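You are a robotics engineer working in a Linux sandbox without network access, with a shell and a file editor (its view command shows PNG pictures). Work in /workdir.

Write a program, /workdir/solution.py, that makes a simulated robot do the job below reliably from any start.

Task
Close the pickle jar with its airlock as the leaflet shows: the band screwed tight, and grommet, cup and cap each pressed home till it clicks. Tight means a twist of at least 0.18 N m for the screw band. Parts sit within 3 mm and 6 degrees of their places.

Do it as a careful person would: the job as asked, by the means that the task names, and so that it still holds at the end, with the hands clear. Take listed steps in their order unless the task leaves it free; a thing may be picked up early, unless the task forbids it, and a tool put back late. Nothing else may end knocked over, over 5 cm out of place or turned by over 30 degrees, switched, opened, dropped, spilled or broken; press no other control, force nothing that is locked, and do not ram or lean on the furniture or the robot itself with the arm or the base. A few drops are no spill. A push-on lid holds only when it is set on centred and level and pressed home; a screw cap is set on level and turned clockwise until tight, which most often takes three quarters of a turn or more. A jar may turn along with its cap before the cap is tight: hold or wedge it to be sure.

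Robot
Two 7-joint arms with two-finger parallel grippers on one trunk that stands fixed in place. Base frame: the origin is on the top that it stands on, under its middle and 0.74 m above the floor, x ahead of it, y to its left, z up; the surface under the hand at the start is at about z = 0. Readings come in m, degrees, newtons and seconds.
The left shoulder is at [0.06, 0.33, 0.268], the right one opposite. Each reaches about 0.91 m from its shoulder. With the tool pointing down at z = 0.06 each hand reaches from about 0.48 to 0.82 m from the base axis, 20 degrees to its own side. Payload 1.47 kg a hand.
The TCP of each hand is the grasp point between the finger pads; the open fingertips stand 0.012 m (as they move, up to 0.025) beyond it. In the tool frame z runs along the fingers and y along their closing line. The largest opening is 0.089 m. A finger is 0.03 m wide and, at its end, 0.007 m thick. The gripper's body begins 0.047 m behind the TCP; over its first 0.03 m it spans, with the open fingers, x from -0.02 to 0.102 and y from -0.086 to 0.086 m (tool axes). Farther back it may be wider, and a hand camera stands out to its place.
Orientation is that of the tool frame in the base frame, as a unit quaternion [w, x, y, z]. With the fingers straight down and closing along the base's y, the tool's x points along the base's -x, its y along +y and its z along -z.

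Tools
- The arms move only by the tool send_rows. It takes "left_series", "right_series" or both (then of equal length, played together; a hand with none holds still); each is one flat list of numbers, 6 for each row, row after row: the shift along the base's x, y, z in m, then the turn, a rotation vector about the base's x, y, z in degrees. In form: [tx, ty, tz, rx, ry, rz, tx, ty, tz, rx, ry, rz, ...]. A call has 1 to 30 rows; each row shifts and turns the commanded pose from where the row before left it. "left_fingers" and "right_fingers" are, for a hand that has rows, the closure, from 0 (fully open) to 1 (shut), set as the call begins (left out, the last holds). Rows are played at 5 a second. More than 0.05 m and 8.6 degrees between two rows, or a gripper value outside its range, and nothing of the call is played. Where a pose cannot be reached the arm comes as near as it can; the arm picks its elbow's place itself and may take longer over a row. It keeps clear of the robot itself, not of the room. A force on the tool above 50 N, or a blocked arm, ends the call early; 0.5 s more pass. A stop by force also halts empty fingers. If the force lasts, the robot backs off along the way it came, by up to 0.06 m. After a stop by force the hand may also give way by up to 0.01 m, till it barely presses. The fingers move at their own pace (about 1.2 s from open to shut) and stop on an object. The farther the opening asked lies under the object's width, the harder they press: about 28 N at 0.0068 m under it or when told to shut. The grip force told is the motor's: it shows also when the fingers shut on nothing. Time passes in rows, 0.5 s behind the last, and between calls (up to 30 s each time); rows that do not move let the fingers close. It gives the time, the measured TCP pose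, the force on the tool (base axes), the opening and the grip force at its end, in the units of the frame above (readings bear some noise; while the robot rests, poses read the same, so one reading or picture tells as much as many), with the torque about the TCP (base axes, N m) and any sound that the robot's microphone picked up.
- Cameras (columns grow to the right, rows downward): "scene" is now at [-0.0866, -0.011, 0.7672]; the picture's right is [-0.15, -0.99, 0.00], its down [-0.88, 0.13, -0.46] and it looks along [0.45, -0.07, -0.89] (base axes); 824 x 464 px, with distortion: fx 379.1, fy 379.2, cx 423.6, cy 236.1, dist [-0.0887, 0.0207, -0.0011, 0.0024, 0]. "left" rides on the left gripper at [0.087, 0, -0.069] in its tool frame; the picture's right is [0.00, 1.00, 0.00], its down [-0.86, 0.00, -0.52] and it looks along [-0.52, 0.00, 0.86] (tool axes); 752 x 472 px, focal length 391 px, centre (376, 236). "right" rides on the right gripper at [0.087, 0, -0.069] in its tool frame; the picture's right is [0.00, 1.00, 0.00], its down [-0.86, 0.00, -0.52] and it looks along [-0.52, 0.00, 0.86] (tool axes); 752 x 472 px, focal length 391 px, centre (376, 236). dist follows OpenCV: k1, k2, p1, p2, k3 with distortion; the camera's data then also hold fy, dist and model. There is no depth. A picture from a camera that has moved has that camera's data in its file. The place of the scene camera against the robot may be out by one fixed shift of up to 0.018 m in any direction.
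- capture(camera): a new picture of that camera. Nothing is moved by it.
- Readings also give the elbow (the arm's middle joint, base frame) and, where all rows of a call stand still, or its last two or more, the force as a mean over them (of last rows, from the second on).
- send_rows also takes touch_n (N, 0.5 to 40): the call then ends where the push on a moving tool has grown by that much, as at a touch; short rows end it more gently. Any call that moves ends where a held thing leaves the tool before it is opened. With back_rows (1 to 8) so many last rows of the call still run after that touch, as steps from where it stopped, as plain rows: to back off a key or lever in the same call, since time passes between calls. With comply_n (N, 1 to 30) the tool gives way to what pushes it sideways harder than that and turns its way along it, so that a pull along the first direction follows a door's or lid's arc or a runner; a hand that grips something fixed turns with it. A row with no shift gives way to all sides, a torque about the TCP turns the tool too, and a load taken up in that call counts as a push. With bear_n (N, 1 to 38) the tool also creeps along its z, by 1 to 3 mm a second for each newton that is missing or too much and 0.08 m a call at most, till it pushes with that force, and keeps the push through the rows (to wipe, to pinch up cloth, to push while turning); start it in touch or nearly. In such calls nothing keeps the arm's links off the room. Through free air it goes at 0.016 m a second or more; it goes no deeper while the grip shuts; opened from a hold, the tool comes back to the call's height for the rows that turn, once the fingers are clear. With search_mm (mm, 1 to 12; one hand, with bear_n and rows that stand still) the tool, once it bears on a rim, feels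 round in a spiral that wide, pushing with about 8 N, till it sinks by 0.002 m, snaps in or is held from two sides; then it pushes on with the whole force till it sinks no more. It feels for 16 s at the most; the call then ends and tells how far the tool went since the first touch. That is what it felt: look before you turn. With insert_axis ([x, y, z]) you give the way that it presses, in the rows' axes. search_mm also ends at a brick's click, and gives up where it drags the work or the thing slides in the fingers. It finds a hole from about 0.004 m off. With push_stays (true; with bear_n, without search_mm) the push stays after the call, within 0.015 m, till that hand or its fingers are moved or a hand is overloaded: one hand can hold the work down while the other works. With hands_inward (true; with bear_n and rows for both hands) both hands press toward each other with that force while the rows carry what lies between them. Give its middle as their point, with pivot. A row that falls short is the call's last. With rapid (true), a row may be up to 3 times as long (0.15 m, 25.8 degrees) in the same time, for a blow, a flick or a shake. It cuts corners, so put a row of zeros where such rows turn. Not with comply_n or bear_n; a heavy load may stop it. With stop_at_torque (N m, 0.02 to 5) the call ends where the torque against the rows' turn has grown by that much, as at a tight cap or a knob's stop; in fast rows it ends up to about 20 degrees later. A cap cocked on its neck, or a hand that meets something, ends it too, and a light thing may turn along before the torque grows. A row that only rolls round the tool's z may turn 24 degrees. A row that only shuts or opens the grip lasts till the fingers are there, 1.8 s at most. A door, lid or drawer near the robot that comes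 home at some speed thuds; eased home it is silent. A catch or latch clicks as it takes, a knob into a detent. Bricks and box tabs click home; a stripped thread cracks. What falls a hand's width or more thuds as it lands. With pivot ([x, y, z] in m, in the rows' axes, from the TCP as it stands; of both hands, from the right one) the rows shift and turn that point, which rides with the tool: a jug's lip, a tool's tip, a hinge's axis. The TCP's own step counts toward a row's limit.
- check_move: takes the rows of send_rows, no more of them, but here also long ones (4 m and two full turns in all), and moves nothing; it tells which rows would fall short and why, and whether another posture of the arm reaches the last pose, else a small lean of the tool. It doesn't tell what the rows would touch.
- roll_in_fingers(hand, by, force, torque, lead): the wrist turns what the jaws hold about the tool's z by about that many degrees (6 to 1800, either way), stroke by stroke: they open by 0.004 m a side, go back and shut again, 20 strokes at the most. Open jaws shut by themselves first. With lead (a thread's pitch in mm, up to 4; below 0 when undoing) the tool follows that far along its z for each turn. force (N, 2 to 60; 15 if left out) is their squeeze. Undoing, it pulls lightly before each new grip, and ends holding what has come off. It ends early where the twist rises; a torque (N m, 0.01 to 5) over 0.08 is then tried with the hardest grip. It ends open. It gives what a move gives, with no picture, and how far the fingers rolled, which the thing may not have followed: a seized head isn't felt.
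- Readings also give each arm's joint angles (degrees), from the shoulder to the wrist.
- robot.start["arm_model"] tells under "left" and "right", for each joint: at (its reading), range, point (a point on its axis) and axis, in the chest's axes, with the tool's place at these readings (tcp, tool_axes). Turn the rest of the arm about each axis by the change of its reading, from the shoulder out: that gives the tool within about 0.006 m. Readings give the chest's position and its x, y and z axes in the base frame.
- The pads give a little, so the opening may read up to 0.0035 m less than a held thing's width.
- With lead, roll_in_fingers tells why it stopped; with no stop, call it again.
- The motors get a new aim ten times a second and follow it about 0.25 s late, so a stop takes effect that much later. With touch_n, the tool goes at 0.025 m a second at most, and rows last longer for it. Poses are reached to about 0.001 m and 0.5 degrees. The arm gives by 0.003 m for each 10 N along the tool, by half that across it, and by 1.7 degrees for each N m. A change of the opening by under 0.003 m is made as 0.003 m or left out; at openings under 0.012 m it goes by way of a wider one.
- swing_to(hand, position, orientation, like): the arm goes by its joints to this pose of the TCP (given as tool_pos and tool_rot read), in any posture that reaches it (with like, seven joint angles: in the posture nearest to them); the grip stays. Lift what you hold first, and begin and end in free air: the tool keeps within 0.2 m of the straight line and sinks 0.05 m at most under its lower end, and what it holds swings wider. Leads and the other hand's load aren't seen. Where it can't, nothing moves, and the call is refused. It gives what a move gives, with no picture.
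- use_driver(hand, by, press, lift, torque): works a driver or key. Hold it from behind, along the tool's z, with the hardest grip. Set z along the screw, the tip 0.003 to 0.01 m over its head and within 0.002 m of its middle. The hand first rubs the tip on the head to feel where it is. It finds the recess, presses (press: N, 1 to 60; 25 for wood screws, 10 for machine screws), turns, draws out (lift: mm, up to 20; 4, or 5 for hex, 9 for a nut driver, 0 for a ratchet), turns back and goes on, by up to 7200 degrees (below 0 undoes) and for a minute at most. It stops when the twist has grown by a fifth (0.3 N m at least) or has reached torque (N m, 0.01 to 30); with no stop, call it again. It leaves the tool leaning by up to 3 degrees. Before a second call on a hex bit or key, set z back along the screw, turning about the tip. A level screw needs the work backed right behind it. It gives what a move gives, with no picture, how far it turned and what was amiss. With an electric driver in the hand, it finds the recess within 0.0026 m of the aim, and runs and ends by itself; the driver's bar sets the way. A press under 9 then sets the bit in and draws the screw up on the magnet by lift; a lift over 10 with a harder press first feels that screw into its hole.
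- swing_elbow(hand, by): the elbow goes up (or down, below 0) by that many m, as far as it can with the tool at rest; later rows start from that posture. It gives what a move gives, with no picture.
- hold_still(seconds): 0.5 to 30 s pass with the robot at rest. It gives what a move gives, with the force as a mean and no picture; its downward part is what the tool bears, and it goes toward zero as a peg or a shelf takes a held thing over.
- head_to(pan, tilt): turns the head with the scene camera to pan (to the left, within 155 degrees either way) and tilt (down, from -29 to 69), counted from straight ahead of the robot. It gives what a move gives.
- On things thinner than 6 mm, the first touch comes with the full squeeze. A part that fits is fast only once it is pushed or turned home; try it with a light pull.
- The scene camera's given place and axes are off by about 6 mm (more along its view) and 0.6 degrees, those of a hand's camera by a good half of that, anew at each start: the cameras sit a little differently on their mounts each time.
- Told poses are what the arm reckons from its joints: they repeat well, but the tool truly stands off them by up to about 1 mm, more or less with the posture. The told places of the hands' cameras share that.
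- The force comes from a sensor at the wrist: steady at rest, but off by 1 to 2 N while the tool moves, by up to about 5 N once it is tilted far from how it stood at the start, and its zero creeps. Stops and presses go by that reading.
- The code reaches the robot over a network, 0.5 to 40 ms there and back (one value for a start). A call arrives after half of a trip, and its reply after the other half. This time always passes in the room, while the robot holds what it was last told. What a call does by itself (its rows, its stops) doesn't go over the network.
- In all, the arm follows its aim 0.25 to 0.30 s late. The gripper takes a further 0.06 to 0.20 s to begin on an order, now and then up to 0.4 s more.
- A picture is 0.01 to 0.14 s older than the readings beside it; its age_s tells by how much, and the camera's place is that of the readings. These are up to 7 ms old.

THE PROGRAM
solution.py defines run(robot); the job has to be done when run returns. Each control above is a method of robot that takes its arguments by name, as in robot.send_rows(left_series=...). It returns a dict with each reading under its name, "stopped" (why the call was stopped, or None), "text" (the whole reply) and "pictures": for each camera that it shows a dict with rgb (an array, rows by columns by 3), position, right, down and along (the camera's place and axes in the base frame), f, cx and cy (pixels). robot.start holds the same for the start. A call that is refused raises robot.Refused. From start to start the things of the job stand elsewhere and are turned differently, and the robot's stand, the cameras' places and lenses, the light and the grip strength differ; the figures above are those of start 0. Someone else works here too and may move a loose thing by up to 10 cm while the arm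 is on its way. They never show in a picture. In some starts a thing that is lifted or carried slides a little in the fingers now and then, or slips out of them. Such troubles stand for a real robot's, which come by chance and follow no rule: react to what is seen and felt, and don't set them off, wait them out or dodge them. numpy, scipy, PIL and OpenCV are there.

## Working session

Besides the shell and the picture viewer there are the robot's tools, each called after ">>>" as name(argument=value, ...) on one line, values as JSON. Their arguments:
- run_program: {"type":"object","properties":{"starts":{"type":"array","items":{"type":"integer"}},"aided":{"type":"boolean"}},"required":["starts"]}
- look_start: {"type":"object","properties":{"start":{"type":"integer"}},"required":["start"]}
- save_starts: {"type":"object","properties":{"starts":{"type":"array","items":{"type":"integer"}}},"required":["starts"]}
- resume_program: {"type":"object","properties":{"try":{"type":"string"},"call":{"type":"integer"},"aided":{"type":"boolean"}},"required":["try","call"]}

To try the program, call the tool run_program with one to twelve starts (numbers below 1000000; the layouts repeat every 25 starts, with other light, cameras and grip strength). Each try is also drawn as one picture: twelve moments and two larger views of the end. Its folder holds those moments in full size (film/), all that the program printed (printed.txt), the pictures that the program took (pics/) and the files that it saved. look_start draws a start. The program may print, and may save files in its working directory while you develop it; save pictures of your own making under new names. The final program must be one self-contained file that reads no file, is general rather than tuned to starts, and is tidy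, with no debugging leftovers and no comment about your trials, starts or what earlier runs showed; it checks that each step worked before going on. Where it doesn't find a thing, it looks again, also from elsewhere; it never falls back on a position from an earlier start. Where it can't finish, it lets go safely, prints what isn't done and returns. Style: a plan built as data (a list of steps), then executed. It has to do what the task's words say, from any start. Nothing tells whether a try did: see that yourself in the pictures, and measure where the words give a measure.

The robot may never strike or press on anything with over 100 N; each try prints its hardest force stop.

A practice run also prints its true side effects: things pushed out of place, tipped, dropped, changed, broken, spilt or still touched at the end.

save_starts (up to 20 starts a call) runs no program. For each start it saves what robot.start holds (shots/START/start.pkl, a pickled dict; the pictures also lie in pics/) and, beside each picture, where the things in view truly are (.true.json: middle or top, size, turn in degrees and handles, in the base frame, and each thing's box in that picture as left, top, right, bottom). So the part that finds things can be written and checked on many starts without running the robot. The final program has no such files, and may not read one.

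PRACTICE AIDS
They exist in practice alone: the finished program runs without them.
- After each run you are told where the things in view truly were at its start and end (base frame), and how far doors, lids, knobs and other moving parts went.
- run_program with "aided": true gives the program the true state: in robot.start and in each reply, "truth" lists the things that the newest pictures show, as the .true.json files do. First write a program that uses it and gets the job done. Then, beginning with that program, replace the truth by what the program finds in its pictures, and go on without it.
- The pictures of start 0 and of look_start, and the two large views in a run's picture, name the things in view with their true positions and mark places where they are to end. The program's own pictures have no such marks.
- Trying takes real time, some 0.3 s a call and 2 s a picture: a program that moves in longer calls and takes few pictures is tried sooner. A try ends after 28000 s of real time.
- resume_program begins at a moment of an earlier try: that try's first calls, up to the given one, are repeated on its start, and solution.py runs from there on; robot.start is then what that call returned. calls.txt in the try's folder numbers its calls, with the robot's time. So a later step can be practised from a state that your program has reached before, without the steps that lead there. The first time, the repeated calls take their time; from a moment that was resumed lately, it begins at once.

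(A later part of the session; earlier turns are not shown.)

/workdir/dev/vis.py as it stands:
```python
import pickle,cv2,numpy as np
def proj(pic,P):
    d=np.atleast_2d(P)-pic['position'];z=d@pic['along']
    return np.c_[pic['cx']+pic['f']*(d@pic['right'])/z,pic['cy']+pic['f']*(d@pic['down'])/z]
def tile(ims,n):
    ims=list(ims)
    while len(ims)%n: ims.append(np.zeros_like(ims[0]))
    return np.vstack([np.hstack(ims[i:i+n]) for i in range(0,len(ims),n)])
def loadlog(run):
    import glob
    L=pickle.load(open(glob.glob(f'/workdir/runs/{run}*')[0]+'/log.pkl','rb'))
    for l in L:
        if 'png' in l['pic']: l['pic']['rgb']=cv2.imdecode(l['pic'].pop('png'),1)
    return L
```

```bash
cd /workdir; cat src/b2_sight.py src/b3_things.py
```

```text
# ----------------------------------------------------------------------------------------------
# Pictures, and fitting a shape's edges to them
# ----------------------------------------------------------------------------------------------
NOMINAL_MOUNT = Pose(np.array([0.0867, 0, -0.06925]),
                     Rotation.from_matrix([[0, -.856, -.517], [1, 0, 0], [0, -.517, .856]]).as_matrix())


TABLE_TONE = np.log([139.0, 95.5, 60.5])
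GREY = np.array([0.07, -0.11])


@dataclass(frozen=True)
class Colour:
    """Bounds on hue (degrees), saturation and brightness; the first two are of log(red/green) and log(blue/green)."""
    hue: tuple = (-180, 180)
    saturation: tuple = (0, 9)
    brightness: tuple = (0, 999)


class View:
    """A hand's camera at some pose of the tool: what it would see, and where."""

    def __init__(self, tool, mount, width, lens, robot=()):
        self.tool, self.camera, self.width = tool, tool @ mount, width
        self.f, self.centre = lens["f"], np.array([lens["cx"], lens["cy"]]) - 0.5
        self.size = np.array(lens["rgb"].shape[1::-1])
        self.screens = [*finger_blocks(tool, width), *robot]

    def project(self, points):
        local = self.camera.to_local(points)
        return self.centre + self.f * local[..., :2] / np.maximum(local[..., 2:], 1e-3)

    def rays(self, pixels):
        flat = (np.asarray(pixels) - self.centre) / self.f
        return unit(np.concatenate([flat, np.ones_like(flat[..., :1])], -1) @ self.camera.R.T)

    def on_level(self, pixels, z):
        rays = self.rays(pixels)
        return self.camera.p + rays * (z - self.camera.p[2]) / np.minimum(rays[..., 2:], -0.02)

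    def pixel_size(self, point):
        return max(self.camera.to_local(point)[2], 0.08) / self.f

    def shows(self, points, screens=(), border=4):
        """Which points are in the picture and hidden neither by the fingers nor by other bodies."""
        pixels = self.project(points)
        shown = ((pixels > border) & (pixels < self.size - border)).all(-1)
        for screen in (*self.screens, *screens):
            if shown.any() and screen.may_hide(points, self.camera.p):
                shown &= ~screen.hides(points, self.camera.p)
        return shown


class Picture(View):
    """One shot of a hand's camera, with its colours and their gradients."""

    def __init__(self, shot, tool_place, mount, width, robot=(), cast=0.0):
        axes = Rotation.from_matrix(np.c_[shot["right"], shot["down"], shot["along"]]).as_matrix()
        super().__init__(Pose(np.array(tool_place), axes @ NOMINAL_MOUNT.R.T), mount, width, shot, robot)
        self.rgb = cv2.GaussianBlur(np.asarray(shot["rgb"], np.float32), (0, 0), 0.6)
        self.tone = np.log(cv2.GaussianBlur(self.rgb, (0, 0), 0.8) + 8) - np.float32(cast)
        warm, blue = (self.tone[..., k] - self.tone[..., 1] - np.float32(grey) for k, grey in zip((0, 2), GREY))
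        self.qualities = np.degrees(np.arctan2(blue, warm)), np.hypot(warm, blue), np.exp(self.tone.max(2)) - 8
        grain = (2 + 0.02 * cv2.blur(self.rgb.max(2), (5, 5)))[..., None]
        gx, gy = (cv2.Sobel(self.rgb, cv2.CV_32F, *order, scale=0.125) / grain for order in ((1, 0), (0, 1)))
        self.tensor = np.dstack([(gx * gx).sum(2), (gx * gy).sum(2), (gy * gy).sum(2)])

    def colour_cast(self):
        """How the table's colour in this picture differs from its usual one."""
        off, cast = (self.tone[::4, ::4] - TABLE_TONE).reshape(-1, 3), np.zeros(3)
        for _ in range(4):
            alike = (norm(off - cast - (off - cast)[:, 1:2]) < 0.12) & (np.abs(off[:, 1] - cast[1]) < 0.4)
            if alike.mean() > 0.1:
                cast = np.median(off[alike], 0)
        return cast

    def mask(self, colour):
        hue, saturation, brightness = self.qualities
        return (((hue - colour.hue[0]) % 360 <= colour.hue[1] - colour.hue[0])
                & (saturation >= colour.saturation[0]) & (saturation <= colour.saturation[1])
                & (brightness >= colour.brightness[0]) & (brightness <= colour.brightness[1]))

    def coloured(self, points, colour):
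        """For each point, whether the picture has a colour there."""
        columns, rows = np.clip(np.rint(self.project(points)), 0, self.size - 1).astype(int).T
        return self.mask(colour)[rows, columns]

    def spots(self, colour, extent, level, count=6):
        """Pixels in the middle of patches of a colour that are about as large as a thing at some level."""
        mask = cv2.morphologyEx(np.float32(self.mask(colour)), cv2.MORPH_OPEN, np.ones((2, 2), np.uint8))
        side = int(np.clip(0.55 * extent / self.pixel_size(self.on_level(self.centre, level)), 4, 110)) * 2 + 1
        inner, outer = (cv2.blur(mask, (s, s), borderType=cv2.BORDER_CONSTANT) for s in (side, 2 * side + 1))
        response, found = inner - 0.9 * np.maximum(4 * outer - inner, 0) / 3, []
        while len(found) < count and response.max() > 0.06:
            row, column = np.unravel_index(response.argmax(), response.shape)
            top, left = max(row - side // 2, 0), max(column - side // 2, 0)
            rows, columns = np.nonzero(mask[top:row + side // 2 + 1, left:column + side // 2 + 1])
            found.append(np.array([left + columns.mean(), top + rows.mean()]))
            cv2.circle(response, (int(column), int(row)), side, 0, -1)
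        return found

    def contrast(self, pixels, normals):
        """Strength of edges that run across the normals (one normal for each row of pixels); 1 is faint."""
        xx, xy, yy = np.moveaxis(cv2.remap(self.tensor, pixels.astype(np.float32), None, cv2.INTER_LINEAR), -1, 0)
        nx, ny = normals[:, :1], normals[:, 1:]
        head_on = nx * nx * xx + 2 * nx * ny * xy + ny * ny * yy
        return np.sqrt(np.maximum(head_on - 3 * (xx + yy - head_on), 0))


class Outline:
    """The edges that a body should show in a picture: points, their pixels and the normals there."""

    def __init__(self, body, picture, screens, spacing=3.0):
        pose = body.pose
        points, directions = body.shape.edges(pose.to_local(picture.camera.p), spacing * picture.pixel_size(pose.p))
        points, directions = pose.to_world(points), directions @ pose.R.T
        shown = np.flatnonzero(picture.shows(points, screens)) if len(points) else np.zeros(0, int)
        shown = np.sort(shown[np.unique(picture.project(points[shown]) // (spacing - 0.5) @ [1, 1000], True)[1]])
        self.picture, self.points = picture, points[shown]
        self.pixels = picture.project(self.points)
        self.normals = unit(picture.project(self.points + 1e-4 * directions[shown]) - self.pixels)[:, ::-1] * [1, -1]

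    def __len__(self):
        return len(self.points)

    def best_shift(self, reach):
        """The shift in pixels, within a reach, at which the outline lies best on the picture's edges."""
        steps = np.arange(-np.ceil(reach), np.ceil(reach) + 1, 1 + reach // 14)
        shifts = np.stack(np.meshgrid(steps, steps), -1).reshape(-1, 2)
        some = slice(None, None, 1 + len(self) // 120)
        contrast = self.picture.contrast(self.pixels[some, None] + shifts, self.normals[some])
        merit = (contrast / (contrast + 2)).mean(0) * (1 - 0.1 * (norm(shifts) / reach) ** 2)
        return shifts[merit.argmax()], merit.max()

    def crossings(self, shift, reach):
        """Offsets and strengths of the edges met along each normal."""
        steps = np.arange(-np.ceil(reach) - 1, np.ceil(reach) + 2)
        c = self.picture.contrast((self.pixels + shift)[:, None] + steps[:, None] * self.normals[:, None], self.normals)
        before, here, after = c[:, :-2], c[:, 1:-1], c[:, 2:]
        peak = (here > before) & (here >= after)
        fine = np.where(peak, 0.5 * (before - after) / np.minimum(before - 2 * here + after, -1e-6), 0)
        return steps[1:-1] + fine + (self.normals @ shift)[:, None], peak * here ** 2 / (here ** 2 + 1)

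    def slopes(self, origin):
        """How far each pixel moves along its normal as the body shifts, and as it turns about an origin."""
        camera = self.picture.camera
        local = camera.to_local(self.points)
        by_shift = np.c_[self.normals, -(self.normals * local[:, :2]).sum(1) / local[:, 2]]
        by_shift = (by_shift * self.picture.f / local[:, 2:]) @ camera.R.T
        return np.c_[by_shift, np.cross(self.points - origin, by_shift)]


@dataclass
class Fit:
    pose: Pose
    support: float   # share of the expected edge points that were found
    count: int       # number of expected edge points
    shifts: list     # what each picture was off by, in pixels

    @property
    def merit(self):
        return (self.support - 0.5) * self.count


def leeway(shift=(10, 10, 10), tilt=(20, 20, 0.01)):
    """How far a pose may be off: mm along and degrees about its own axes."""
    return np.r_[np.array(shift) * MM, np.radians(tilt)]


def fit(body, pictures, slack, screens=(), reach=3 * MM, wobble=0.8 * MM, swell=0.1 * MM):
    """Moves a body from its assumed pose till its edges lie on those in the pictures.

    `slack` is the leeway of the assumed pose and `reach` how far to search. Each picture may be shifted
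    against the others by about `wobble`, and may show the body's outline wider or narrower by `swell`.
    """
    start = pose = body.pose
    sizes = np.array([picture.pixel_size(pose.p) for picture in pictures])
    play = np.array([wobble * (len(pictures) > 1)] * 2 + [swell]) / sizes[:, None] + 1e-4
    axes = np.eye(6 + play.size)
    axes[:3, :3] = axes[3:6, 3:6] = start.R
    prior = axes @ np.diag(np.r_[slack, play.ravel()] ** -2.0) @ axes.T
    x, found = np.zeros(len(axes)), np.zeros(0)
    stages = [(3.5, 3.0, 2.5)] * int(reach > 4 * MM) + [(2.5, 2.5, 1.8), (2.0, 1.4, 1.0), (1.2, 0.9, 0.8), (0.8, 0.8)]
    for stage, widths in enumerate(stages):
        rows, offsets, strengths, aims = [], [], [], []
        for k, picture in enumerate(pictures):
            outline, own = Outline(Body(body.shape, pose), picture, screens), slice(6 + 3 * k, 9 + 3 * k)
            if len(outline) < 8:
                continue
            shift = outline.best_shift(reach / sizes[k])[0] if stage == 0 and reach else x[own][:2]
            offset, strength = outline.crossings(shift, 2.7 * widths[0])
            spokes = outline.pixels - outline.pixels.mean(0)
            row = np.zeros((len(outline), len(x)))
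            row[:, :6] = outline.slopes(pose.p)
            row[:, own] = np.c_[outline.normals, (spokes * outline.normals).sum(1) / norm(spokes).mean()]
            rows.append(row)
            offsets.append(offset + (row[:, :6] @ x[:6])[:, None])
            strengths.append(strength)
            aims.append(row @ x + outline.normals @ (shift - x[own][:2]))
        if not rows:
            return Fit(start, 0.0, 0, np.zeros((len(pictures), 2)))
        rows, offsets, strengths, aims = (np.concatenate(a) for a in (rows, offsets, strengths, aims))
        for width in widths:
            weights = strengths * np.exp(-0.5 * ((offsets - aims[:, None]) / width) ** 2)
            chosen = np.arange(len(rows)), weights.argmax(1)
            found, weighted = weights[chosen], rows.T * weights[chosen] / (1.3 * width) ** 2
            x = np.linalg.solve(weighted @ rows + prior, weighted @ offsets[chosen])
            aims = rows @ x
        pose = start.turned(from_rotvec(x[3:6])).shifted(x[:3])
    return Fit(pose, float(found.mean()), len(found), x[6:].reshape(-1, 3)[:, :2])


FINGER_EDGES = np.array([  # silhouette lines of a finger in mm: across it, out from its pad, and from its tip
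    [(16.03, 6.84, -3), (16.03, 6.84, -16)], [(15.78, 3, -2.33), (15.78, 6, -2.33)],
    [(-10, -.07, -1.5), (10, -.07, -1.5)], [(-14.45, 0, -6), (-14.45, 0, -30)],
    [(7.44, 10.5, -11.15), (7.44, 12.5, -11.15)], [(7.9, 13.81, -14), (7.9, 13.81, -24)]]) * MM


def measure_mount(picture):
    """Where the camera truly sits on the hand, from the fingers in its picture; and how well they matched."""
    edges = FINGER_EDGES + [0, picture.width / 2, fingertip(picture.width)]
    fingers = Wires(NOMINAL_MOUNT.to_local(np.vstack([edges, edges * [1, -1, 1]])))
    view = copy(picture)
    view.camera, view.screens = Pose(np.zeros(3), np.eye(3)), []
    best = max((fit(Body(fingers, view.camera.shifted(depth * MM * UP)), [view], leeway((4, 4, 4), (.25, .25, .25)),
                    reach=0.009, swell=0) for depth in (-10, -5, 0, 5, 10)), key=lambda result: result.support)
    return NOMINAL_MOUNT @ best.pose.inverse(), best.support


# ----------------------------------------------------------------------------------------------
# The things of the job
# ----------------------------------------------------------------------------------------------
@dataclass(eq=False)
class Part:
    name: str
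    shape: Solid
    colour: Colour
    seat: float          # height of its middle once it is set on the jar
    sinks: float         # how far it goes down from the rim that takes it to its seat
    grips: tuple         # walls to take it by (bottom, top and radius in mm), the best first
    may_fall: float = 0  # how far above its seat it may be let go
    squeeze: float = 1   # the opening asked for, as a share of its width, if it is soft
    clear: bool = False  # whether it can be seen through


GUARD = Part("guard", Solid((0, 19.55, 0, 3.1), (0, 5.9, 0, 20.2), (0, 5.1, 0, 21)),
             Colour((-150, -110), (0.5, 9)), 0.127, 0.0235, ((3.1, 20.2, 5.9), (0, 3.1, 19.55)), may_fall=0.018)
SEAL = Part("seal", Solid((17, 19.3, 0, 7.7), (17, 24, 5.3, 7.7)),
            Colour((-45, -21), (0.66, 9)), 0.139, 0.0053, ((5.3, 7.7, 24),), may_fall=0.0032, squeeze=0.46)
LID = Part("lid", Solid((7.85, 16, 0, 7), (7.85, 24, 4.2, 7), (7.85, 12.85, 0, 17.9)),
           Colour(saturation=(0, 0.11), brightness=(100, 999)), 0.148, 0.0042, ((7, 17.9, 12.85), (4.2, 7, 24)))
BAND = Part("band", Solid((25, 27.4, 0, 16.9), (18.35, 27.4, 15.2, 16.9)),
            Colour((-92, -60), (0.58, 9), (50, 999)), 0.146, 0.0085, ((0, 16.9, 27.4),))
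GROMMET = Part("grommet", Solid((4.8, 6.8, 0, 16.8), (4.8, 11.4, 8.1, 16.8)),
               Colour(saturation=(0, 0.26), brightness=(0, 70)), 0.159, 0.007, ((8.1, 16.8, 11.4),), squeeze=0.8)
CUP = Part("cup", Solid((0, 4.3, 0, 22), (0, 19, 20.2, 22.2), (17.2, 19, 20.2, 68)),
           Colour((50, 235), (0.02, 0.3), (85, 999)), 0.181, 0.0195, ((20.2, 68, 19),), clear=True)
BELL = Part("bell", Solid((6.7, 10.35, 0, 30.4), (0, 10.35, 28, 30.4)),
            Colour((95, 145), (0.27, 9)), 0.194, 0.028, ((0, 30.4, 10.35),), may_fall=0.022)
CAP = Part("cap", Solid((19.4, 22.05, 0, 11.9), (0, 21.25, 9.4, 13)),
           Colour((-21, 8), (0.58, 9)), 0.212, 0.0084, ((0, 11.9, 22.05),))
PARTS = (GUARD, SEAL, LID, BAND, GROMMET, CUP, BELL, CAP)

JAR = Flask((56, 0), (53.7, 95), (39, 114))
JAR_COLOUR = Colour((-175, -55), (0.12, 0.7), (0, 175))
NECK = Solid((20.4, 23.9, 0, 23.4))
NECK_COLOUR = Colour((-175, -112), (0.17, 0.5), (70, 999))
JAR_HEIGHT = 0.14
BOARD = Block(0.32, 0.08, 0.01)
BOARD_COLOUR = Colour((-88, -54), (0.15, 0.36), (115, 999))
SOCKET = Solid((4.6, 12.5, 0, 14))
SOCKET_OFFSET = 0.045
PAPER_COLOUR = Colour(saturation=(0, 0.19), brightness=(85, 999))
TABLE_COLOUR = Colour((-62, -34), (0.3, 0.62))
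LEAFLET_WIDTH, LEAFLET_DEPTH, LEAFLET_HEIGHT = 0.42, 0.193, 0.267
```

```bash
cd /workdir; cat src/c_space.py src/d_rig.py
```

```text
# ----------------------------------------------------------------------------------------------
# Room to move: the robot as balls, the things as distance fields
# ----------------------------------------------------------------------------------------------
ARM_BALLS = np.array([  # link, centre in the link's axes (right arm), radius
    (0, 0, 0, -.23, .05), (0, 0, 0, -.17, .048), (0, 0, 0, -.11, .048), (0, 0, 0, -.05, .052), (0, 0, 0, 0, .056),
    (1, 0, .07, 0, .052), (1, 0, .115, 0, .05), (1, 0, .11, .06, .05), (1, 0, .09, .12, .05), (1, 0, .02, .14, .05),
    (1, 0, 0, .19, .048), (2, -.0525, 0, -.05, .048), (2, -.02, 0, -.01, .052), (2, 0, -.02, 0, .052),
    (3, 0, -.10, 0, .048), (3, -.04, -.10, .06, .048), (3, -.0775, -.07, .11, .046), (3, -.0775, 0, .13, .046),
    (3, -.0775, 0, .18, .044), (4, 0, 0, -.13, .042), (4, 0, .04, -.09, .04), (4, 0, .07, -.05, .04),
    (4, 0, .07, 0, .04), (5, 0, 0, 0, .046), (5, -.04, 0, .01, .046), (5, -.076, 0, 0, .046),
    (5, -.076, 0, .04, .042), (5, -.076, 0, .075, .042)])
BODY_BALLS = np.array(  # the gripper's body and camera: centre in the tool's axes, radius
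    [(0, y, z, r) for y in (-.028, 0, .028) for z, r in ((-.07, .026), (-.095, .03), (-.125, .034))]
    + [(x, y, -.055, .009) for x in (-.014, .014) for y in (-.044, -.022, 0, .022, .044)]
    + [(-.044, 0, -.095, .022), (-.044, 0, -.115, .022), (-.05, 0, -.17, .018), (.094, 0, -.08, .025),
       (.07, 0, -.1, .012), (.05, 0, -.113, .012)])
ROUGH_HAND = np.array([(0, -.06, -.06, .025), (0, .06, -.06, .025), (0, 0, -.09, .052), (0, -.035, 0, .02),
                       (0, .035, 0, .02), (.094, 0, -.08, .025)])
MAST_BALLS = np.array([(0, 0, z, .028) for z in np.arange(.12, .76, .04)] + [(.01, 0, .05, .07), (-.05, 0, .8, .07)])


def finger_balls(width):
    """The fingers and their knuckles at an opening, in the tool's axes."""
    tip, y = fingertip(width), width / 2
    half = [(x, y + .0035, tip - z, .0035) for x in (-.012, -.006, 0, .006, .012) for z in (.0035, .009, .016, .024, .034)]
    half += [(x, y + .009, tip - z, .0045) for x in (-.0065, 0, .0065) for z in (.0128, .022, .032)]
    half += [(x, y + .011, tip - .046, .009) for x in (-.008, .008)]
    corner = np.array([y + .036 + .1 * (OPEN - width), -.069 + .3 * (OPEN - width)])
    half += [(0, *((1 - s) * np.array([y + .013, tip - .046]) + s * corner), .01) for s in (.35, .7, 1)]
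    half = np.array(half)
    return np.vstack([half, half * [1, -1, 1, 1]])


def hand_balls(width):
    return np.vstack([finger_balls(width), BODY_BALLS])


def arm_balls(hand, Q):
    origins, axes = link_frames(hand, Q)
    local = ARM_BALLS[:, 1:4] * [1, JOINT_SIGN[hand][0], 1]
    centres = [origins[int(k)] + axes[int(k)] @ c for k, c in zip(ARM_BALLS[:, 0], local)]
    return np.stack(centres, -2), origins[6], axes[6]


def whole_arm(hand, q):
    """The balls of an arm and, generously, of its gripper."""
    centres, p, R = arm_balls(hand, q)
    gripper = np.array([(0, y, z, .045) for y in (-.04, .04) for z in (-.02, -.09)] + [(.09, 0, -.08, .025)])
    return np.vstack([np.c_[centres, ARM_BALLS[:, 4]], np.c_[gripper[:, :3] @ R.T + p, gripper[:, 3]]])


def ball_gap(a, a_radii, b, b_radii):
    return (norm(a[..., :, None, :] - b[..., None, :, :]) - a_radii[:, None] - b_radii).min((-1, -2))


class Space:
    """What one arm has to keep clear of. Each obstacle is a function from points to distances."""

    def __init__(self, hand, obstacles, other_posture):
        self.hand, self.obstacles = hand, obstacles
        self.foreign = np.vstack([whole_arm(OTHER[hand], other_posture) + [0, 0, 0, .015], MAST_BALLS])

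    def gap(self, points, radii):
        distance = points[..., 2]
        for obstacle in self.obstacles:
            distance = np.minimum(distance, obstacle(points))
        return (distance - radii).min(-1)

    def tool_gap(self, pose, balls):
        return self.gap(pose.to_world(balls[:, :3]), balls[:, 3])

    def arm_gap(self, Q):
        """Clearance of the arm's links from the room, and of arm and gripper from the robot itself."""
        centres, p, R = arm_balls(self.hand, Q)
        link, radii = ARM_BALLS[:, 0], ARM_BALLS[:, 4]
        gripper = ROUGH_HAND[:, :3] @ np.swapaxes(R, -1, -2) + p[..., None, :]

        def links(first, last):
            chosen = (link >= first) & (link <= last)
            return centres[..., chosen, :], radii[chosen]

        hand, foreign = (gripper, ROUGH_HAND[:, 3]), (self.foreign[:, :3], self.foreign[:, 3])
        return np.minimum.reduce([
            self.gap(*links(2, 5)) - 0.015,
            ball_gap(*links(4, 5), *links(0, 1)) - 0.008,
            ball_gap(*hand, *links(0, 1)) - 0.008,
            ball_gap(*hand, *links(3, 4)) - 0.008,
            ball_gap(*links(1, 5), *foreign) - 0.01,
            ball_gap(*hand, *foreign) - 0.01])

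    def path_gaps(self, Q, balls):
        """Clearance of the arm, clearance of the hand, and the TCP's place at each posture."""
        origins, axes = link_frames(self.hand, Q)
        points = balls[:, :3] @ np.swapaxes(axes[6], -1, -2) + origins[6][:, None]
        return self.arm_gap(Q), self.gap(points, balls[:, 3]), origins[6]

    def postures(self, pose, near, count=3):
        """A few clear and comfortable postures for a pose, with their costs, the best first."""
        Q = postures_for(self.hand, pose)
        if not len(Q):
            return []
        room = np.minimum(Q - JOINT_LOW, JOINT_HIGH - Q)
        cost = (12 * np.maximum(0, 0.25 - room) ** 2).sum(1) + 0.4 * Q[:, 2] ** 2 + 0.15 * Q[:, 4] ** 2
        agility = np.linalg.svd(jacobian(self.hand, Q)[0], compute_uv=False)[:, -1]
        cost += 0.06 * np.abs(Q - near).sum(1) + 40 * np.maximum(0, 0.075 - agility)
        order = np.argsort(cost)[:60:2]
        Q, gap = Q[order], self.arm_gap(Q[order])
        cost = cost[order] + 30 * np.maximum(0, 0.02 - gap)
        chosen = []
        for k in np.argsort(cost):
            if gap[k] > 0 and len(chosen) < count and all(np.abs(Q[k] - q).max() > 0.2 for _, q in chosen):
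                chosen.append((cost[k], Q[k]))
        return chosen

    def route(self, a, b, balls, rng, margin=0.025):
        """Postures to swing through from a to b: directly, by raised postures, or by a random detour."""
        end_arm, end_tool, end_place = self.path_gaps(np.array([a, b]), balls)

        def clear(x, y):
            steps = int(np.abs((y - x) * [1, 1, 1, 1, .6, .6, .3]).max() / 0.03) + 2
            arm, tool, place = self.path_gaps(x + (y - x) * np.linspace(0, 1, steps)[:, None], balls)
            leeway = 0.15 * norm(place[:, None] - end_place)
            return ((arm > np.minimum(0, (end_arm + leeway).min(1)) - 0.003).all()
                    and (tool > np.minimum(margin, (end_tool + leeway).min(1)) - 0.003).all())

        def raised(q):
            pose = tool_pose(self.hand, q)
            outward = unit((pose.p - SHOULDER[self.hand]) * [1, 1, 0])
            options = [q]
            for up, out in ((.08, 0), (.08, .06), (.18, 0), (.18, .08), (.12, -.08), (.24, -.1)):
                path = follow_line(self.hand, q, pose.shifted(up * UP + out * outward))
                if path is not None and clear(q, path[-1]):
                    options.append(path[-1])
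            return options

        if clear(a, b):
            return [b]
        starts, ends = raised(a), raised(b)
        for i, j in sorted(np.ndindex(len(starts), len(ends)), key=sum)[1:]:
            if clear(starts[i], ends[j]):
                return [starts[i]] * (i > 0) + [ends[j]] * (j > 0) + [b]
        for _ in range(150):
            x, y = starts[rng.integers(len(starts))], ends[rng.integers(len(ends))]
            via = x + (y - x) * rng.uniform(0.2, 0.8) + rng.normal(0, 0.4, 7)
            if within_limits(via) and self.arm_gap(via) > 0 and clear(x, via) and clear(via, y):
                return [x] * (x is not a) + [via] + [y] * (y is not b) + [b]
        return None


# ----------------------------------------------------------------------------------------------
# The robot's controls
# ----------------------------------------------------------------------------------------------
class Setback(Exception):
    """A step did not go as planned; it may be tried anew."""


def as_list(values):
    return [float(v) for v in np.ravel(values)]


class Rig:
    """Calls the robot and keeps its latest readings."""

    def __init__(self, robot):
        self.robot = robot
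        self.state = dict(robot.start)
        self.reply = robot.start

    def call(self, control, **arguments):
        self.reply = getattr(self.robot, control)(**arguments)
        self.state.update(self.reply)
        return self.reply

    def pose(self, hand):
        w, x, y, z = self.state[hand + "_tool_rot"]
        return Pose(np.array(self.state[hand + "_tool_pos"]), Rotation.from_quat([x, y, z, w]).as_matrix())

    def posture(self, hand):
        return np.radians(self.state[hand + "_joint angles"])

    def width(self, hand):
        return self.state[hand + "_width"]

    def force(self, hand):
        return np.array(self.state[hand + "_force"])

    def squeeze(self, hand):
        return self.state[hand + "_gripper_force"]

    def rows(self, hand, rows, width=None, **options):
        if width is not None:
            options[hand + "_fingers"] = float(np.clip(1 - width / OPEN, 0, 1))
        return self.call("send_rows", **{hand + "_series": as_list(rows)}, **options)

    def rows_to(self, hand, goal, step):
        now = self.pose(hand)
        shift, spin = goal.p - now.p, np.degrees(to_rotvec(goal.R @ now.R.T))
        count = min(int(max(norm(shift) / step, norm(spin) / 7)) + 1, 30)
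        return np.tile(np.r_[shift, spin] / count, (count, 1))

    def line(self, hand, goal, step=0.025, **options):
        return self.rows(hand, self.rows_to(hand, goal, step), **options)

    def can_reach(self, hand, goal):
        reply = self.robot.check_move(**{hand + "_series": as_list(self.rows_to(hand, goal, 0.02))})
        return "fall short" not in reply["text"]

    def fingers(self, hand, width):
        return self.rows(hand, np.zeros(6), width)

    def swing(self, hand, q):
        pose = tool_pose(hand, q)
        x, y, z, w = Rotation.from_matrix(pose.R).as_quat()
        try:
            reply = self.call("swing_to", hand=hand, position=as_list(pose.p), orientation=as_list([w, x, y, z]),
                              like=as_list(np.degrees(q)))
        except self.robot.Refused:
            return False
        return reply["stopped"] is None

    def swing_in_parts(self, hand, goal, splits=3):
        """Swings to a posture; a way that is refused as a whole is tried in halves."""
        if self.swing(hand, goal):
            return True
        half = (self.posture(hand) + goal) / 2
        return splits > 0 and self.swing_in_parts(hand, half, splits - 1) and self.swing_in_parts(hand, goal, splits - 1)

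    def swing_through(self, hand, route):
        """Follows a route in pieces short enough for the arm to keep to it."""
        for goal in route:
            start = self.posture(hand)
            pieces = int(np.abs(goal - start)[:6].max() / 0.9) + 1
            for k in range(1, pieces + 1):
                if not self.swing_in_parts(hand, start + (goal - start) * k / pieces):
                    return False
        return True
```

```bash
cd /workdir; cat src/e_scene.py; cat dev/t_scene.py dev/vt.py dev/load.py
```

```text
# ----------------------------------------------------------------------------------------------
# What stands where
# ----------------------------------------------------------------------------------------------
STANCES = [UP, -UP] + [turn(heading(a), tilt) @ UP for tilt, step in ((25, 45), (55, 40), (90, 20), (125, 30), (155, 45))
                       for a in range(0, 360, step)]


def within_work_area(points):
    return (points[..., 0] > -0.12) & (points[..., 0] < 0.7) & (np.abs(points[..., 1]) < 0.8)


def crossing_point(sightings, level):
    """The point nearest to some lines of sight (picture, pixel), and loosely to a level."""
    A, b = 0.02 * np.outer(UP, UP), 0.02 * level * UP
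    for picture, pixel in sightings:
        ray = picture.rays(pixel)
        side = np.eye(3) - np.outer(ray, ray)
        A, b = A + side, b + side @ picture.camera.p
    return np.linalg.solve(A, b)


class Scene:
    """The places of the jar, the loose parts and the things round them, as last seen."""

    def __init__(self):
        self.jar = None
        self.leaflet, self.boards = [], []
        self.loose, self.mounted = {}, {}

    def on_jar(self, height):
        return Pose(self.jar.p + height * UP, self.jar.R)

    def neck(self):
        return Body(NECK, self.on_jar(JAR_HEIGHT - NECK.height / 2))

    def stack(self, see_through=False):
        return [self.neck()] + [Body(part.shape, self.on_jar(height)) for part, height in self.mounted.items()
                                if not (see_through and part.clear)]

    def bodies(self, without=None, see_through=False):
        """Everything that a hand may run into; or, seeing through what is clear, everything that hides."""
        loose = [Body(part.shape, pose) for part, pose in self.loose.items()
                 if part is not without and not (see_through and part.clear)]
        jar = [Body(JAR, self.jar)] + self.stack(see_through)[see_through:] if self.jar else []
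        return self.leaflet + self.boards + loose + jar

    def screens(self, without=None):
        return self.bodies(without, see_through=True)

    def floor_under(self, points):
        """Height of the table or board under each point."""
        level = np.zeros(len(points))
        for board in self.boards:
            if board.shape is BOARD:
                level[board.distance(points * [1, 1, 0] + board.pose.p[2] * UP) < 0] = 2 * BOARD.half[2]
        return level

    def candidates(self, pictures, colour, extent, level, screens):
        """Places where a colour shows, the ones seen in most pictures first, each with those pictures."""
        sightings = [(picture, pixel, picture.on_level(pixel, level)) for picture in pictures
                     for pixel in picture.spots(colour, extent, level)]
        sightings = [s for s in sightings if within_work_area(s[2]) and s[0].shows(s[2][None], screens)[0]]
        groups = []
        for sighting in sightings:
            group = next((g for g in groups if norm(g[0][2] - sighting[2]) < 0.012 + extent / 3
                          and all(s[0] is not sighting[0] for s in g)), None)
            groups.append([sighting]) if group is None else group.append(sighting)
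        groups.sort(key=len, reverse=True)
        return [(crossing_point([s[:2] for s in group], level), [s[0] for s in group]) for group in groups]

    def find_leaflet(self, pictures):
        """Finds the edge on which the leaflet's front stands, and sets up its two sheets behind that."""
        points = [np.zeros((0, 3))]
        for picture in pictures:
            paper = cv2.morphologyEx(np.uint8(picture.mask(PAPER_COLOUR)), cv2.MORPH_CLOSE, np.ones((5, 5), np.uint8))
            for contour in cv2.findContours(paper, cv2.RETR_EXTERNAL, cv2.CHAIN_APPROX_NONE)[0]:
                if cv2.contourArea(contour) > 1500:
                    rim = picture.on_level(contour[::3, 0], 0)
                    rim = rim[(rim[:, 0] > 0.2) & within_work_area(rim)]
                    points.append(rim[picture.coloured(rim - 0.008 * EX, TABLE_COLOUR)])
        points = np.vstack(points)
        if len(points) < 30:
            return
        tallies = [(np.convolve(np.histogram(points @ heading(a), np.arange(-0.6, 1.2, 0.002))[0], [1, 1, 1], "same"), a)
                   for a in range(-50, 51)]
        tally, bearing = max(tallies, key=lambda t: t[0].max())
        front, out, along = -0.599 + 0.002 * tally.argmax(), heading(bearing), heading(bearing + 90)
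        first, last = np.percentile(points[np.abs(points @ out - front) < 0.004] @ along, [1, 99])
        width = max(2 * LEAFLET_WIDTH - (last - first), last - first)
        lean = np.degrees(np.arctan2(LEAFLET_DEPTH / 2, LEAFLET_HEIGHT))
        sheet = Block(0.004, width, np.hypot(LEAFLET_DEPTH / 2, LEAFLET_HEIGHT))
        middle = (front + LEAFLET_DEPTH / 2) * out + (first + last) / 2 * along + LEAFLET_HEIGHT / 2 * UP
        self.leaflet = [Body(sheet, Pose(middle - side * LEAFLET_DEPTH / 4 * out, turn(UP, bearing) @ turn(EY, side * lean)))
                        for side in (1, -1)]

    def find_boards(self, pictures):
        """Finds the pale boards in a view from above that is pieced together from the pictures."""
        step, top = 0.004, 2 * BOARD.half[2]
        grid = np.stack(np.meshgrid(np.arange(0, 0.55, step), np.arange(-0.74, 0.74, step), [top]), -1)[:, :, 0]
        points, votes = grid.reshape(-1, 3), 0
        for picture in pictures:
            votes = votes + picture.shows(points, self.screens()) * (2 * picture.coloured(points, BOARD_COLOUR) - 1.0)
        wood = np.float32(np.sign(votes)).reshape(grid.shape[:2])
        offsets = np.stack(np.meshgrid(*[np.arange(-46, 47) * step] * 2, [0]), -1)[:, :, 0]
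        responses = []
        for bearing in range(0, 180, 3):
            depth = BOARD.distance(offsets @ turn(UP, bearing))
            inside, around = depth < 0, (depth >= 0) & (depth < 0.016)
            kernel = np.float32(inside / inside.sum() - around / around.sum())
            responses.append(cv2.filter2D(wood, -1, kernel, borderType=cv2.BORDER_CONSTANT))
        responses, self.boards = np.array(responses), []
        while responses.max() > 0.8 and len(self.boards) < 6:
            k, row, column = np.unravel_index(responses.argmax(), responses.shape)
            board = Body(BOARD, Pose(grid[row, column] - top / 2 * UP, turn(UP, 3 * k)))
            responses[:, board.distance(grid) < 0.03] = 0
            board.pose = fit(board, pictures, leeway((8, 8, .1), (.01, .01, 3)), self.screens(), 5 * MM).pose
            self.boards.append(board)
            for side in (1, -1):
                socket = Body(SOCKET, board.pose @ standing([side * SOCKET_OFFSET, 0, (top + SOCKET.height) / 2]))
                seen = fit(socket, pictures, leeway((2, 2, 3), (.01, .01, .01)), self.screens(), 5 * MM, 1.5 * MM)
                if seen.support > 0.5 and self.colour_share(Body(SOCKET, seen.pose), BOARD_COLOUR, pictures, []) > 0.4:
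                    self.boards.append(socket)

    def find_jar(self, pictures):
        """Finds the jar by its colour, then its outline and its neck; tells whether it did."""
        screens, best = self.leaflet, None
        for place, showing in self.candidates(pictures, JAR_COLOUR, 0.125, 0.07, screens)[:4]:
            for bearing in range(0, 90, 15):
                seen = fit(Body(JAR, Pose(place * [1, 1, 0], turn(UP, bearing))), showing[:3],
                           leeway((15, 15, .1), (.01, .01, 10)), screens, 16 * MM)
                if best is None or seen.merit > best.merit:
                    best = seen
        if best is None or best.support < 0.45:
            return False
        self.jar = best.pose
        return True

    @staticmethod
    def colour_share(body, colour, pictures, screens):
        core = body.pose.to_world(body.shape.core)
        found = np.concatenate([picture.coloured(core, colour)[picture.shows(core, screens)] for picture in pictures])
        return found.mean() if len(found) > 5 else 0.0

    def looks_right(self, part, seen, pictures, screens):
        return (seen.support > 0.5 and seen.count > 20
                and self.colour_share(Body(part.shape, seen.pose), part.colour, pictures, screens) > 0.3)

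    def find_part(self, part, pictures, near=None):
        """Fits a part in any stance to the patches of its colour, on the table or on the jar."""
        screens, best = self.screens(part), None
        found = self.candidates(pictures, part.colour, part.shape.extent, 0.017, screens)
        if self.jar:
            found += [c for c in self.candidates(pictures, part.colour, part.shape.extent, part.seat, screens)
                      if norm((c[0] - self.jar.p)[:2]) < 0.06]
        if near is not None:
            found.sort(key=lambda c: norm(c[0] - near))
        for place, showing in found[:5]:
            showing = sorted(showing, key=lambda picture: norm(picture.camera.p - place))[:3]
            seen = self.best_stance(part, place, showing, screens)
            if self.looks_right(part, seen, showing, screens) and (best is None or seen.merit > best.merit):
                best = seen
                if best.support > 0.66:
                    break
        return best

    def best_stance(self, part, place, pictures, screens):
        ranked = []
        for axis in STANCES:
            body = Body(part.shape, standing(place, axis) @ standing(-part.shape.middle))
            outlines = [Outline(body, picture, screens) for picture in pictures]
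            merit = sum(o.best_shift(4 * MM / o.picture.pixel_size(place))[1] for o in outlines if len(o) > 8)
            ranked.append((merit + (abs(axis[2]) == 1), body))
        ranked.sort(key=lambda r: -r[0])
        fits = [fit(body, pictures, leeway((6, 6, 6), (15, 15, .01)), screens, 5 * MM) for _, body in ranked[:8]]
        fits.sort(key=lambda seen: -seen.merit)
        fits = [fit(Body(part.shape, pose), pictures, leeway((4, 4, 4), (10, 10, .01)), screens, 2 * MM)
                for seen in fits[:2] for pose in (seen.pose, seen.pose @ Pose(2 * part.shape.middle, TOOL_DOWN))]
        return max(fits, key=lambda seen: seen.merit - 10 * seen.count * max(self.unrest(part, seen.pose) - 4 * MM, 0))

    def unrest(self, part, pose):
        """How far a part at a pose would float above what is under it, or be sunk into it."""
        hull = Body(part.shape, pose).hull()
        return abs(min([hull[:, 2].min()] + [body.distance(hull).min() for body in self.bodies(part)]))
from vt import *
np.set_printoptions(precision=1,suppress=True,linewidth=150)
TN={'guard':'pickle guard','seal':'rubber seal','lid':'airlock lid','band':'screw band','grommet':'rubber grommet','cup':'airlock cup','bell':'floating bell','cap':'vented cap'}
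def setup(run):
    L,M=load_run(run);S=[l for l in L if l['tag'].startswith('survey')]
    casts={h:pic_of([l for l in S if l['hand']==h][1]).colour_cast() for h in HANDS}
    P=[pic_of(l,M,casts) for l in S];T={}
    for l in S:
        for t in l['truth']: T.setdefault(t['name'],t)
    return L,M,casts,P,T
if __name__=='__main__':
  for run in ALL[int(sys.argv[1])::2]:
    L,M,casts,P,T=setup(run);sc=Scene();t0=time.time();out=run[4:]
    sc.find_leaflet(P);t=T['airlock leaflet'];c=(sc.leaflet[0].pose.p+sc.leaflet[1].pose.p)/2
    out+=f" leaf {(c-t['centre'])[:2]*1000} {np.degrees(np.arctan2(sc.leaflet[0].pose.R[1,0],sc.leaflet[0].pose.R[0,0]))-90-t['yaw']:.0f} w{sc.leaflet[0].shape.half[1]*2:.2f}"
    ok=sc.find_jar(P);t=T['pickle jar']
    out+=f" jar {(sc.jar.p-t['centre'])[:2]*1000} {(np.degrees(np.arctan2(sc.jar.R[1,0],sc.jar.R[0,0]))-t['yaw']+45)%90-45:.0f}" if ok else ' NOJAR'
    sc.find_boards(P)
    out+=' boards '+' '.join('S' if b.shape is SOCKET else '%.1f'%min(norm((b.pose.p-T[n]['centre'])[:2])*1000 for n in('lid board','airlock board') if n in T) for b in sc.boards)+' t%.1f\n    '%(time.time()-t0)
    for part in PARTS:
        f=sc.find_part(part,P);t=T.get(TN[part.name])
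        if f is None: out+=f' {part.name} NONE';continue
        sc.loose[part]=f.pose
        e=norm(f.pose.p-t['centre'])*1000;da=f.pose.tilt-t['tilt']
        out+=f" {part.name} {e:.1f}/{da:.0f}/{f.support:.2f}"+('!!' if e>4 or abs(da)>10 else '')
    out+='\n   near'
    for part in PARTS:
        ls=[l for l in L if l['tag'].startswith(TN[part.name])]
        if len(ls)<2: continue
        t=tget(ls[0],TN[part.name]);f=sc.find_part(part,[pic_of(l,M,casts) for l in ls],np.array(t['centre']))
        if f is None: out+=f' {part.name} NONE';continue
        e=norm(f.pose.p-t['centre'])*1000;da=f.pose.tilt-t['tilt']
        out+=f" {part.name} {e:.1f}/{da:.0f}/{f.support:.2f}"+('!!' if e>2.5 or abs(da)>5 else '')
    print(out,' t%.1f'%(time.time()-t0),flush=True)
from common import *
from vis import tile,loadlog
import json,os
def mount_from(x): return NOMINAL_MOUNT@Pose(np.array(x[3:6]),from_rotvec(x[:3]))
CAL0={h:mount_from(x) for h,x in pickle.load(open('/workdir/runs/011_start0/cal.pkl','rb')).items()}
def pic_of(l,mounts=None,casts=None):
    h=l['hand'];q={k:np.radians(l['read'][k+'_joint angles']) for k in HANDS}
    robot=[Body(Balls(np.vstack([whole_arm(h,q[h])[:len(ARM_BALLS)],whole_arm(OTHER[h],q[OTHER[h]]),MAST_BALLS])),standing([0,0,0]))]
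    return Picture(l['pic'],l['read'][h+'_tool_pos'],(mounts or {}).get(h,NOMINAL_MOUNT),l['read'][h+'_width'],robot,(casts or {}).get(h,0.))
def draw(pic,bodies,centre,half=90,s=4,screens=(),shift=(0,0),gamma=.8,text=''):
    c=np.round(pic.project(np.array(centre))).astype(int)
    M=np.array([[s,0,-(c[0]-half)*s],[0,s,-(c[1]-half)*s]],float)
    im=cv2.warpAffine(pic.rgb[...,::-1].copy(),M,(int(2*half*s),int(2*half*s)),flags=cv2.INTER_CUBIC);im=(255*(im.clip(0,255)/255)**gamma).astype(np.uint8)
    for b in bodies:
        o=Outline(b,pic,screens)
        for u in o.pixels+shift:
            v=M@np.r_[u,1];cv2.circle(im,(int(v[0]*16),int(v[1]*16)),14,(255,255,0),-1,cv2.LINE_AA,4)
    cv2.putText(im,text,(3,14),0,.45,(255,255,255))
    return im
def show(ims,n): cv2.imwrite('/workdir/tmp/a.png',tile(ims,n))
def mvec(m):
    d=NOMINAL_MOUNT.inverse()@m;return np.r_[np.degrees(to_rotvec(d.R)),d.p*1000]
STARTS=(26,29,34,36,39,43)
def mounts_of(L):
    out={}
    for h in HANDS:
        ls=[l for l in L if l['hand']==h and l['tag'].startswith(('survey','fingers'))][:2]
        out[h]=max((measure_mount(pic_of(l)) for l in ls),key=lambda r:r[1])[0]
    return out
def tget(l,name): return next((t for t in l['truth'] if t['name']==name),None)
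def at(p,axis=UP): return Pose(np.array(p,float),align(UP,unit(axis)))
ALL=[f'025_start{n}' for n in STARTS]+[f'026_start{n}' for n in (52,53,56,58,60,62,65,66,69,71,73,74)]
SH={'pickle guard':Solid((0,19.55,0,3.1),(0,5.9,0,20.2),(0,5.1,0,21)),'rubber seal':Solid((17,19.3,0,7.7),(17,24,5.3,7.7)),
'airlock lid':Solid((7.85,16,0,7),(7.85,24,4.2,7),(7.85,12.85,0,17.9)),'screw band':Solid((25,27.4,0,16.9),(18.35,27.4,15.2,16.9)),
'rubber grommet':Solid((4.8,6.8,0,16.8),(4.8,11.4,8.1,16.8)),'floating bell':Solid((6.7,10.35,0,30.4),(0,10.35,28,30.4)),
'vented cap':Solid((19.4,22.05,0,11.9),(0,21.25,9.4,13)),'airlock cup':Solid((0,4.3,0,22),(0,19,20.2,22.2),(17.2,19,20.2,68))}
def load_run(run):
    L=loadlog(run);f=f'/workdir/tmp/mounts_{run}.pkl'
    if os.path.exists(f): M={h:Pose(*v) for h,v in pickle.load(open(f,'rb')).items()}
    else: M=mounts_of(L);pickle.dump({h:(m.p,m.R) for h,m in M.items()},open(f,'wb'))
    return L,M
import glob
def load(*extra):
    ns={'__name__':'__main__'}
    for f in sorted(glob.glob('/workdir/src/*.py')):
        exec(compile(open(f).read(),f,'exec'),ns)
    return ns
```

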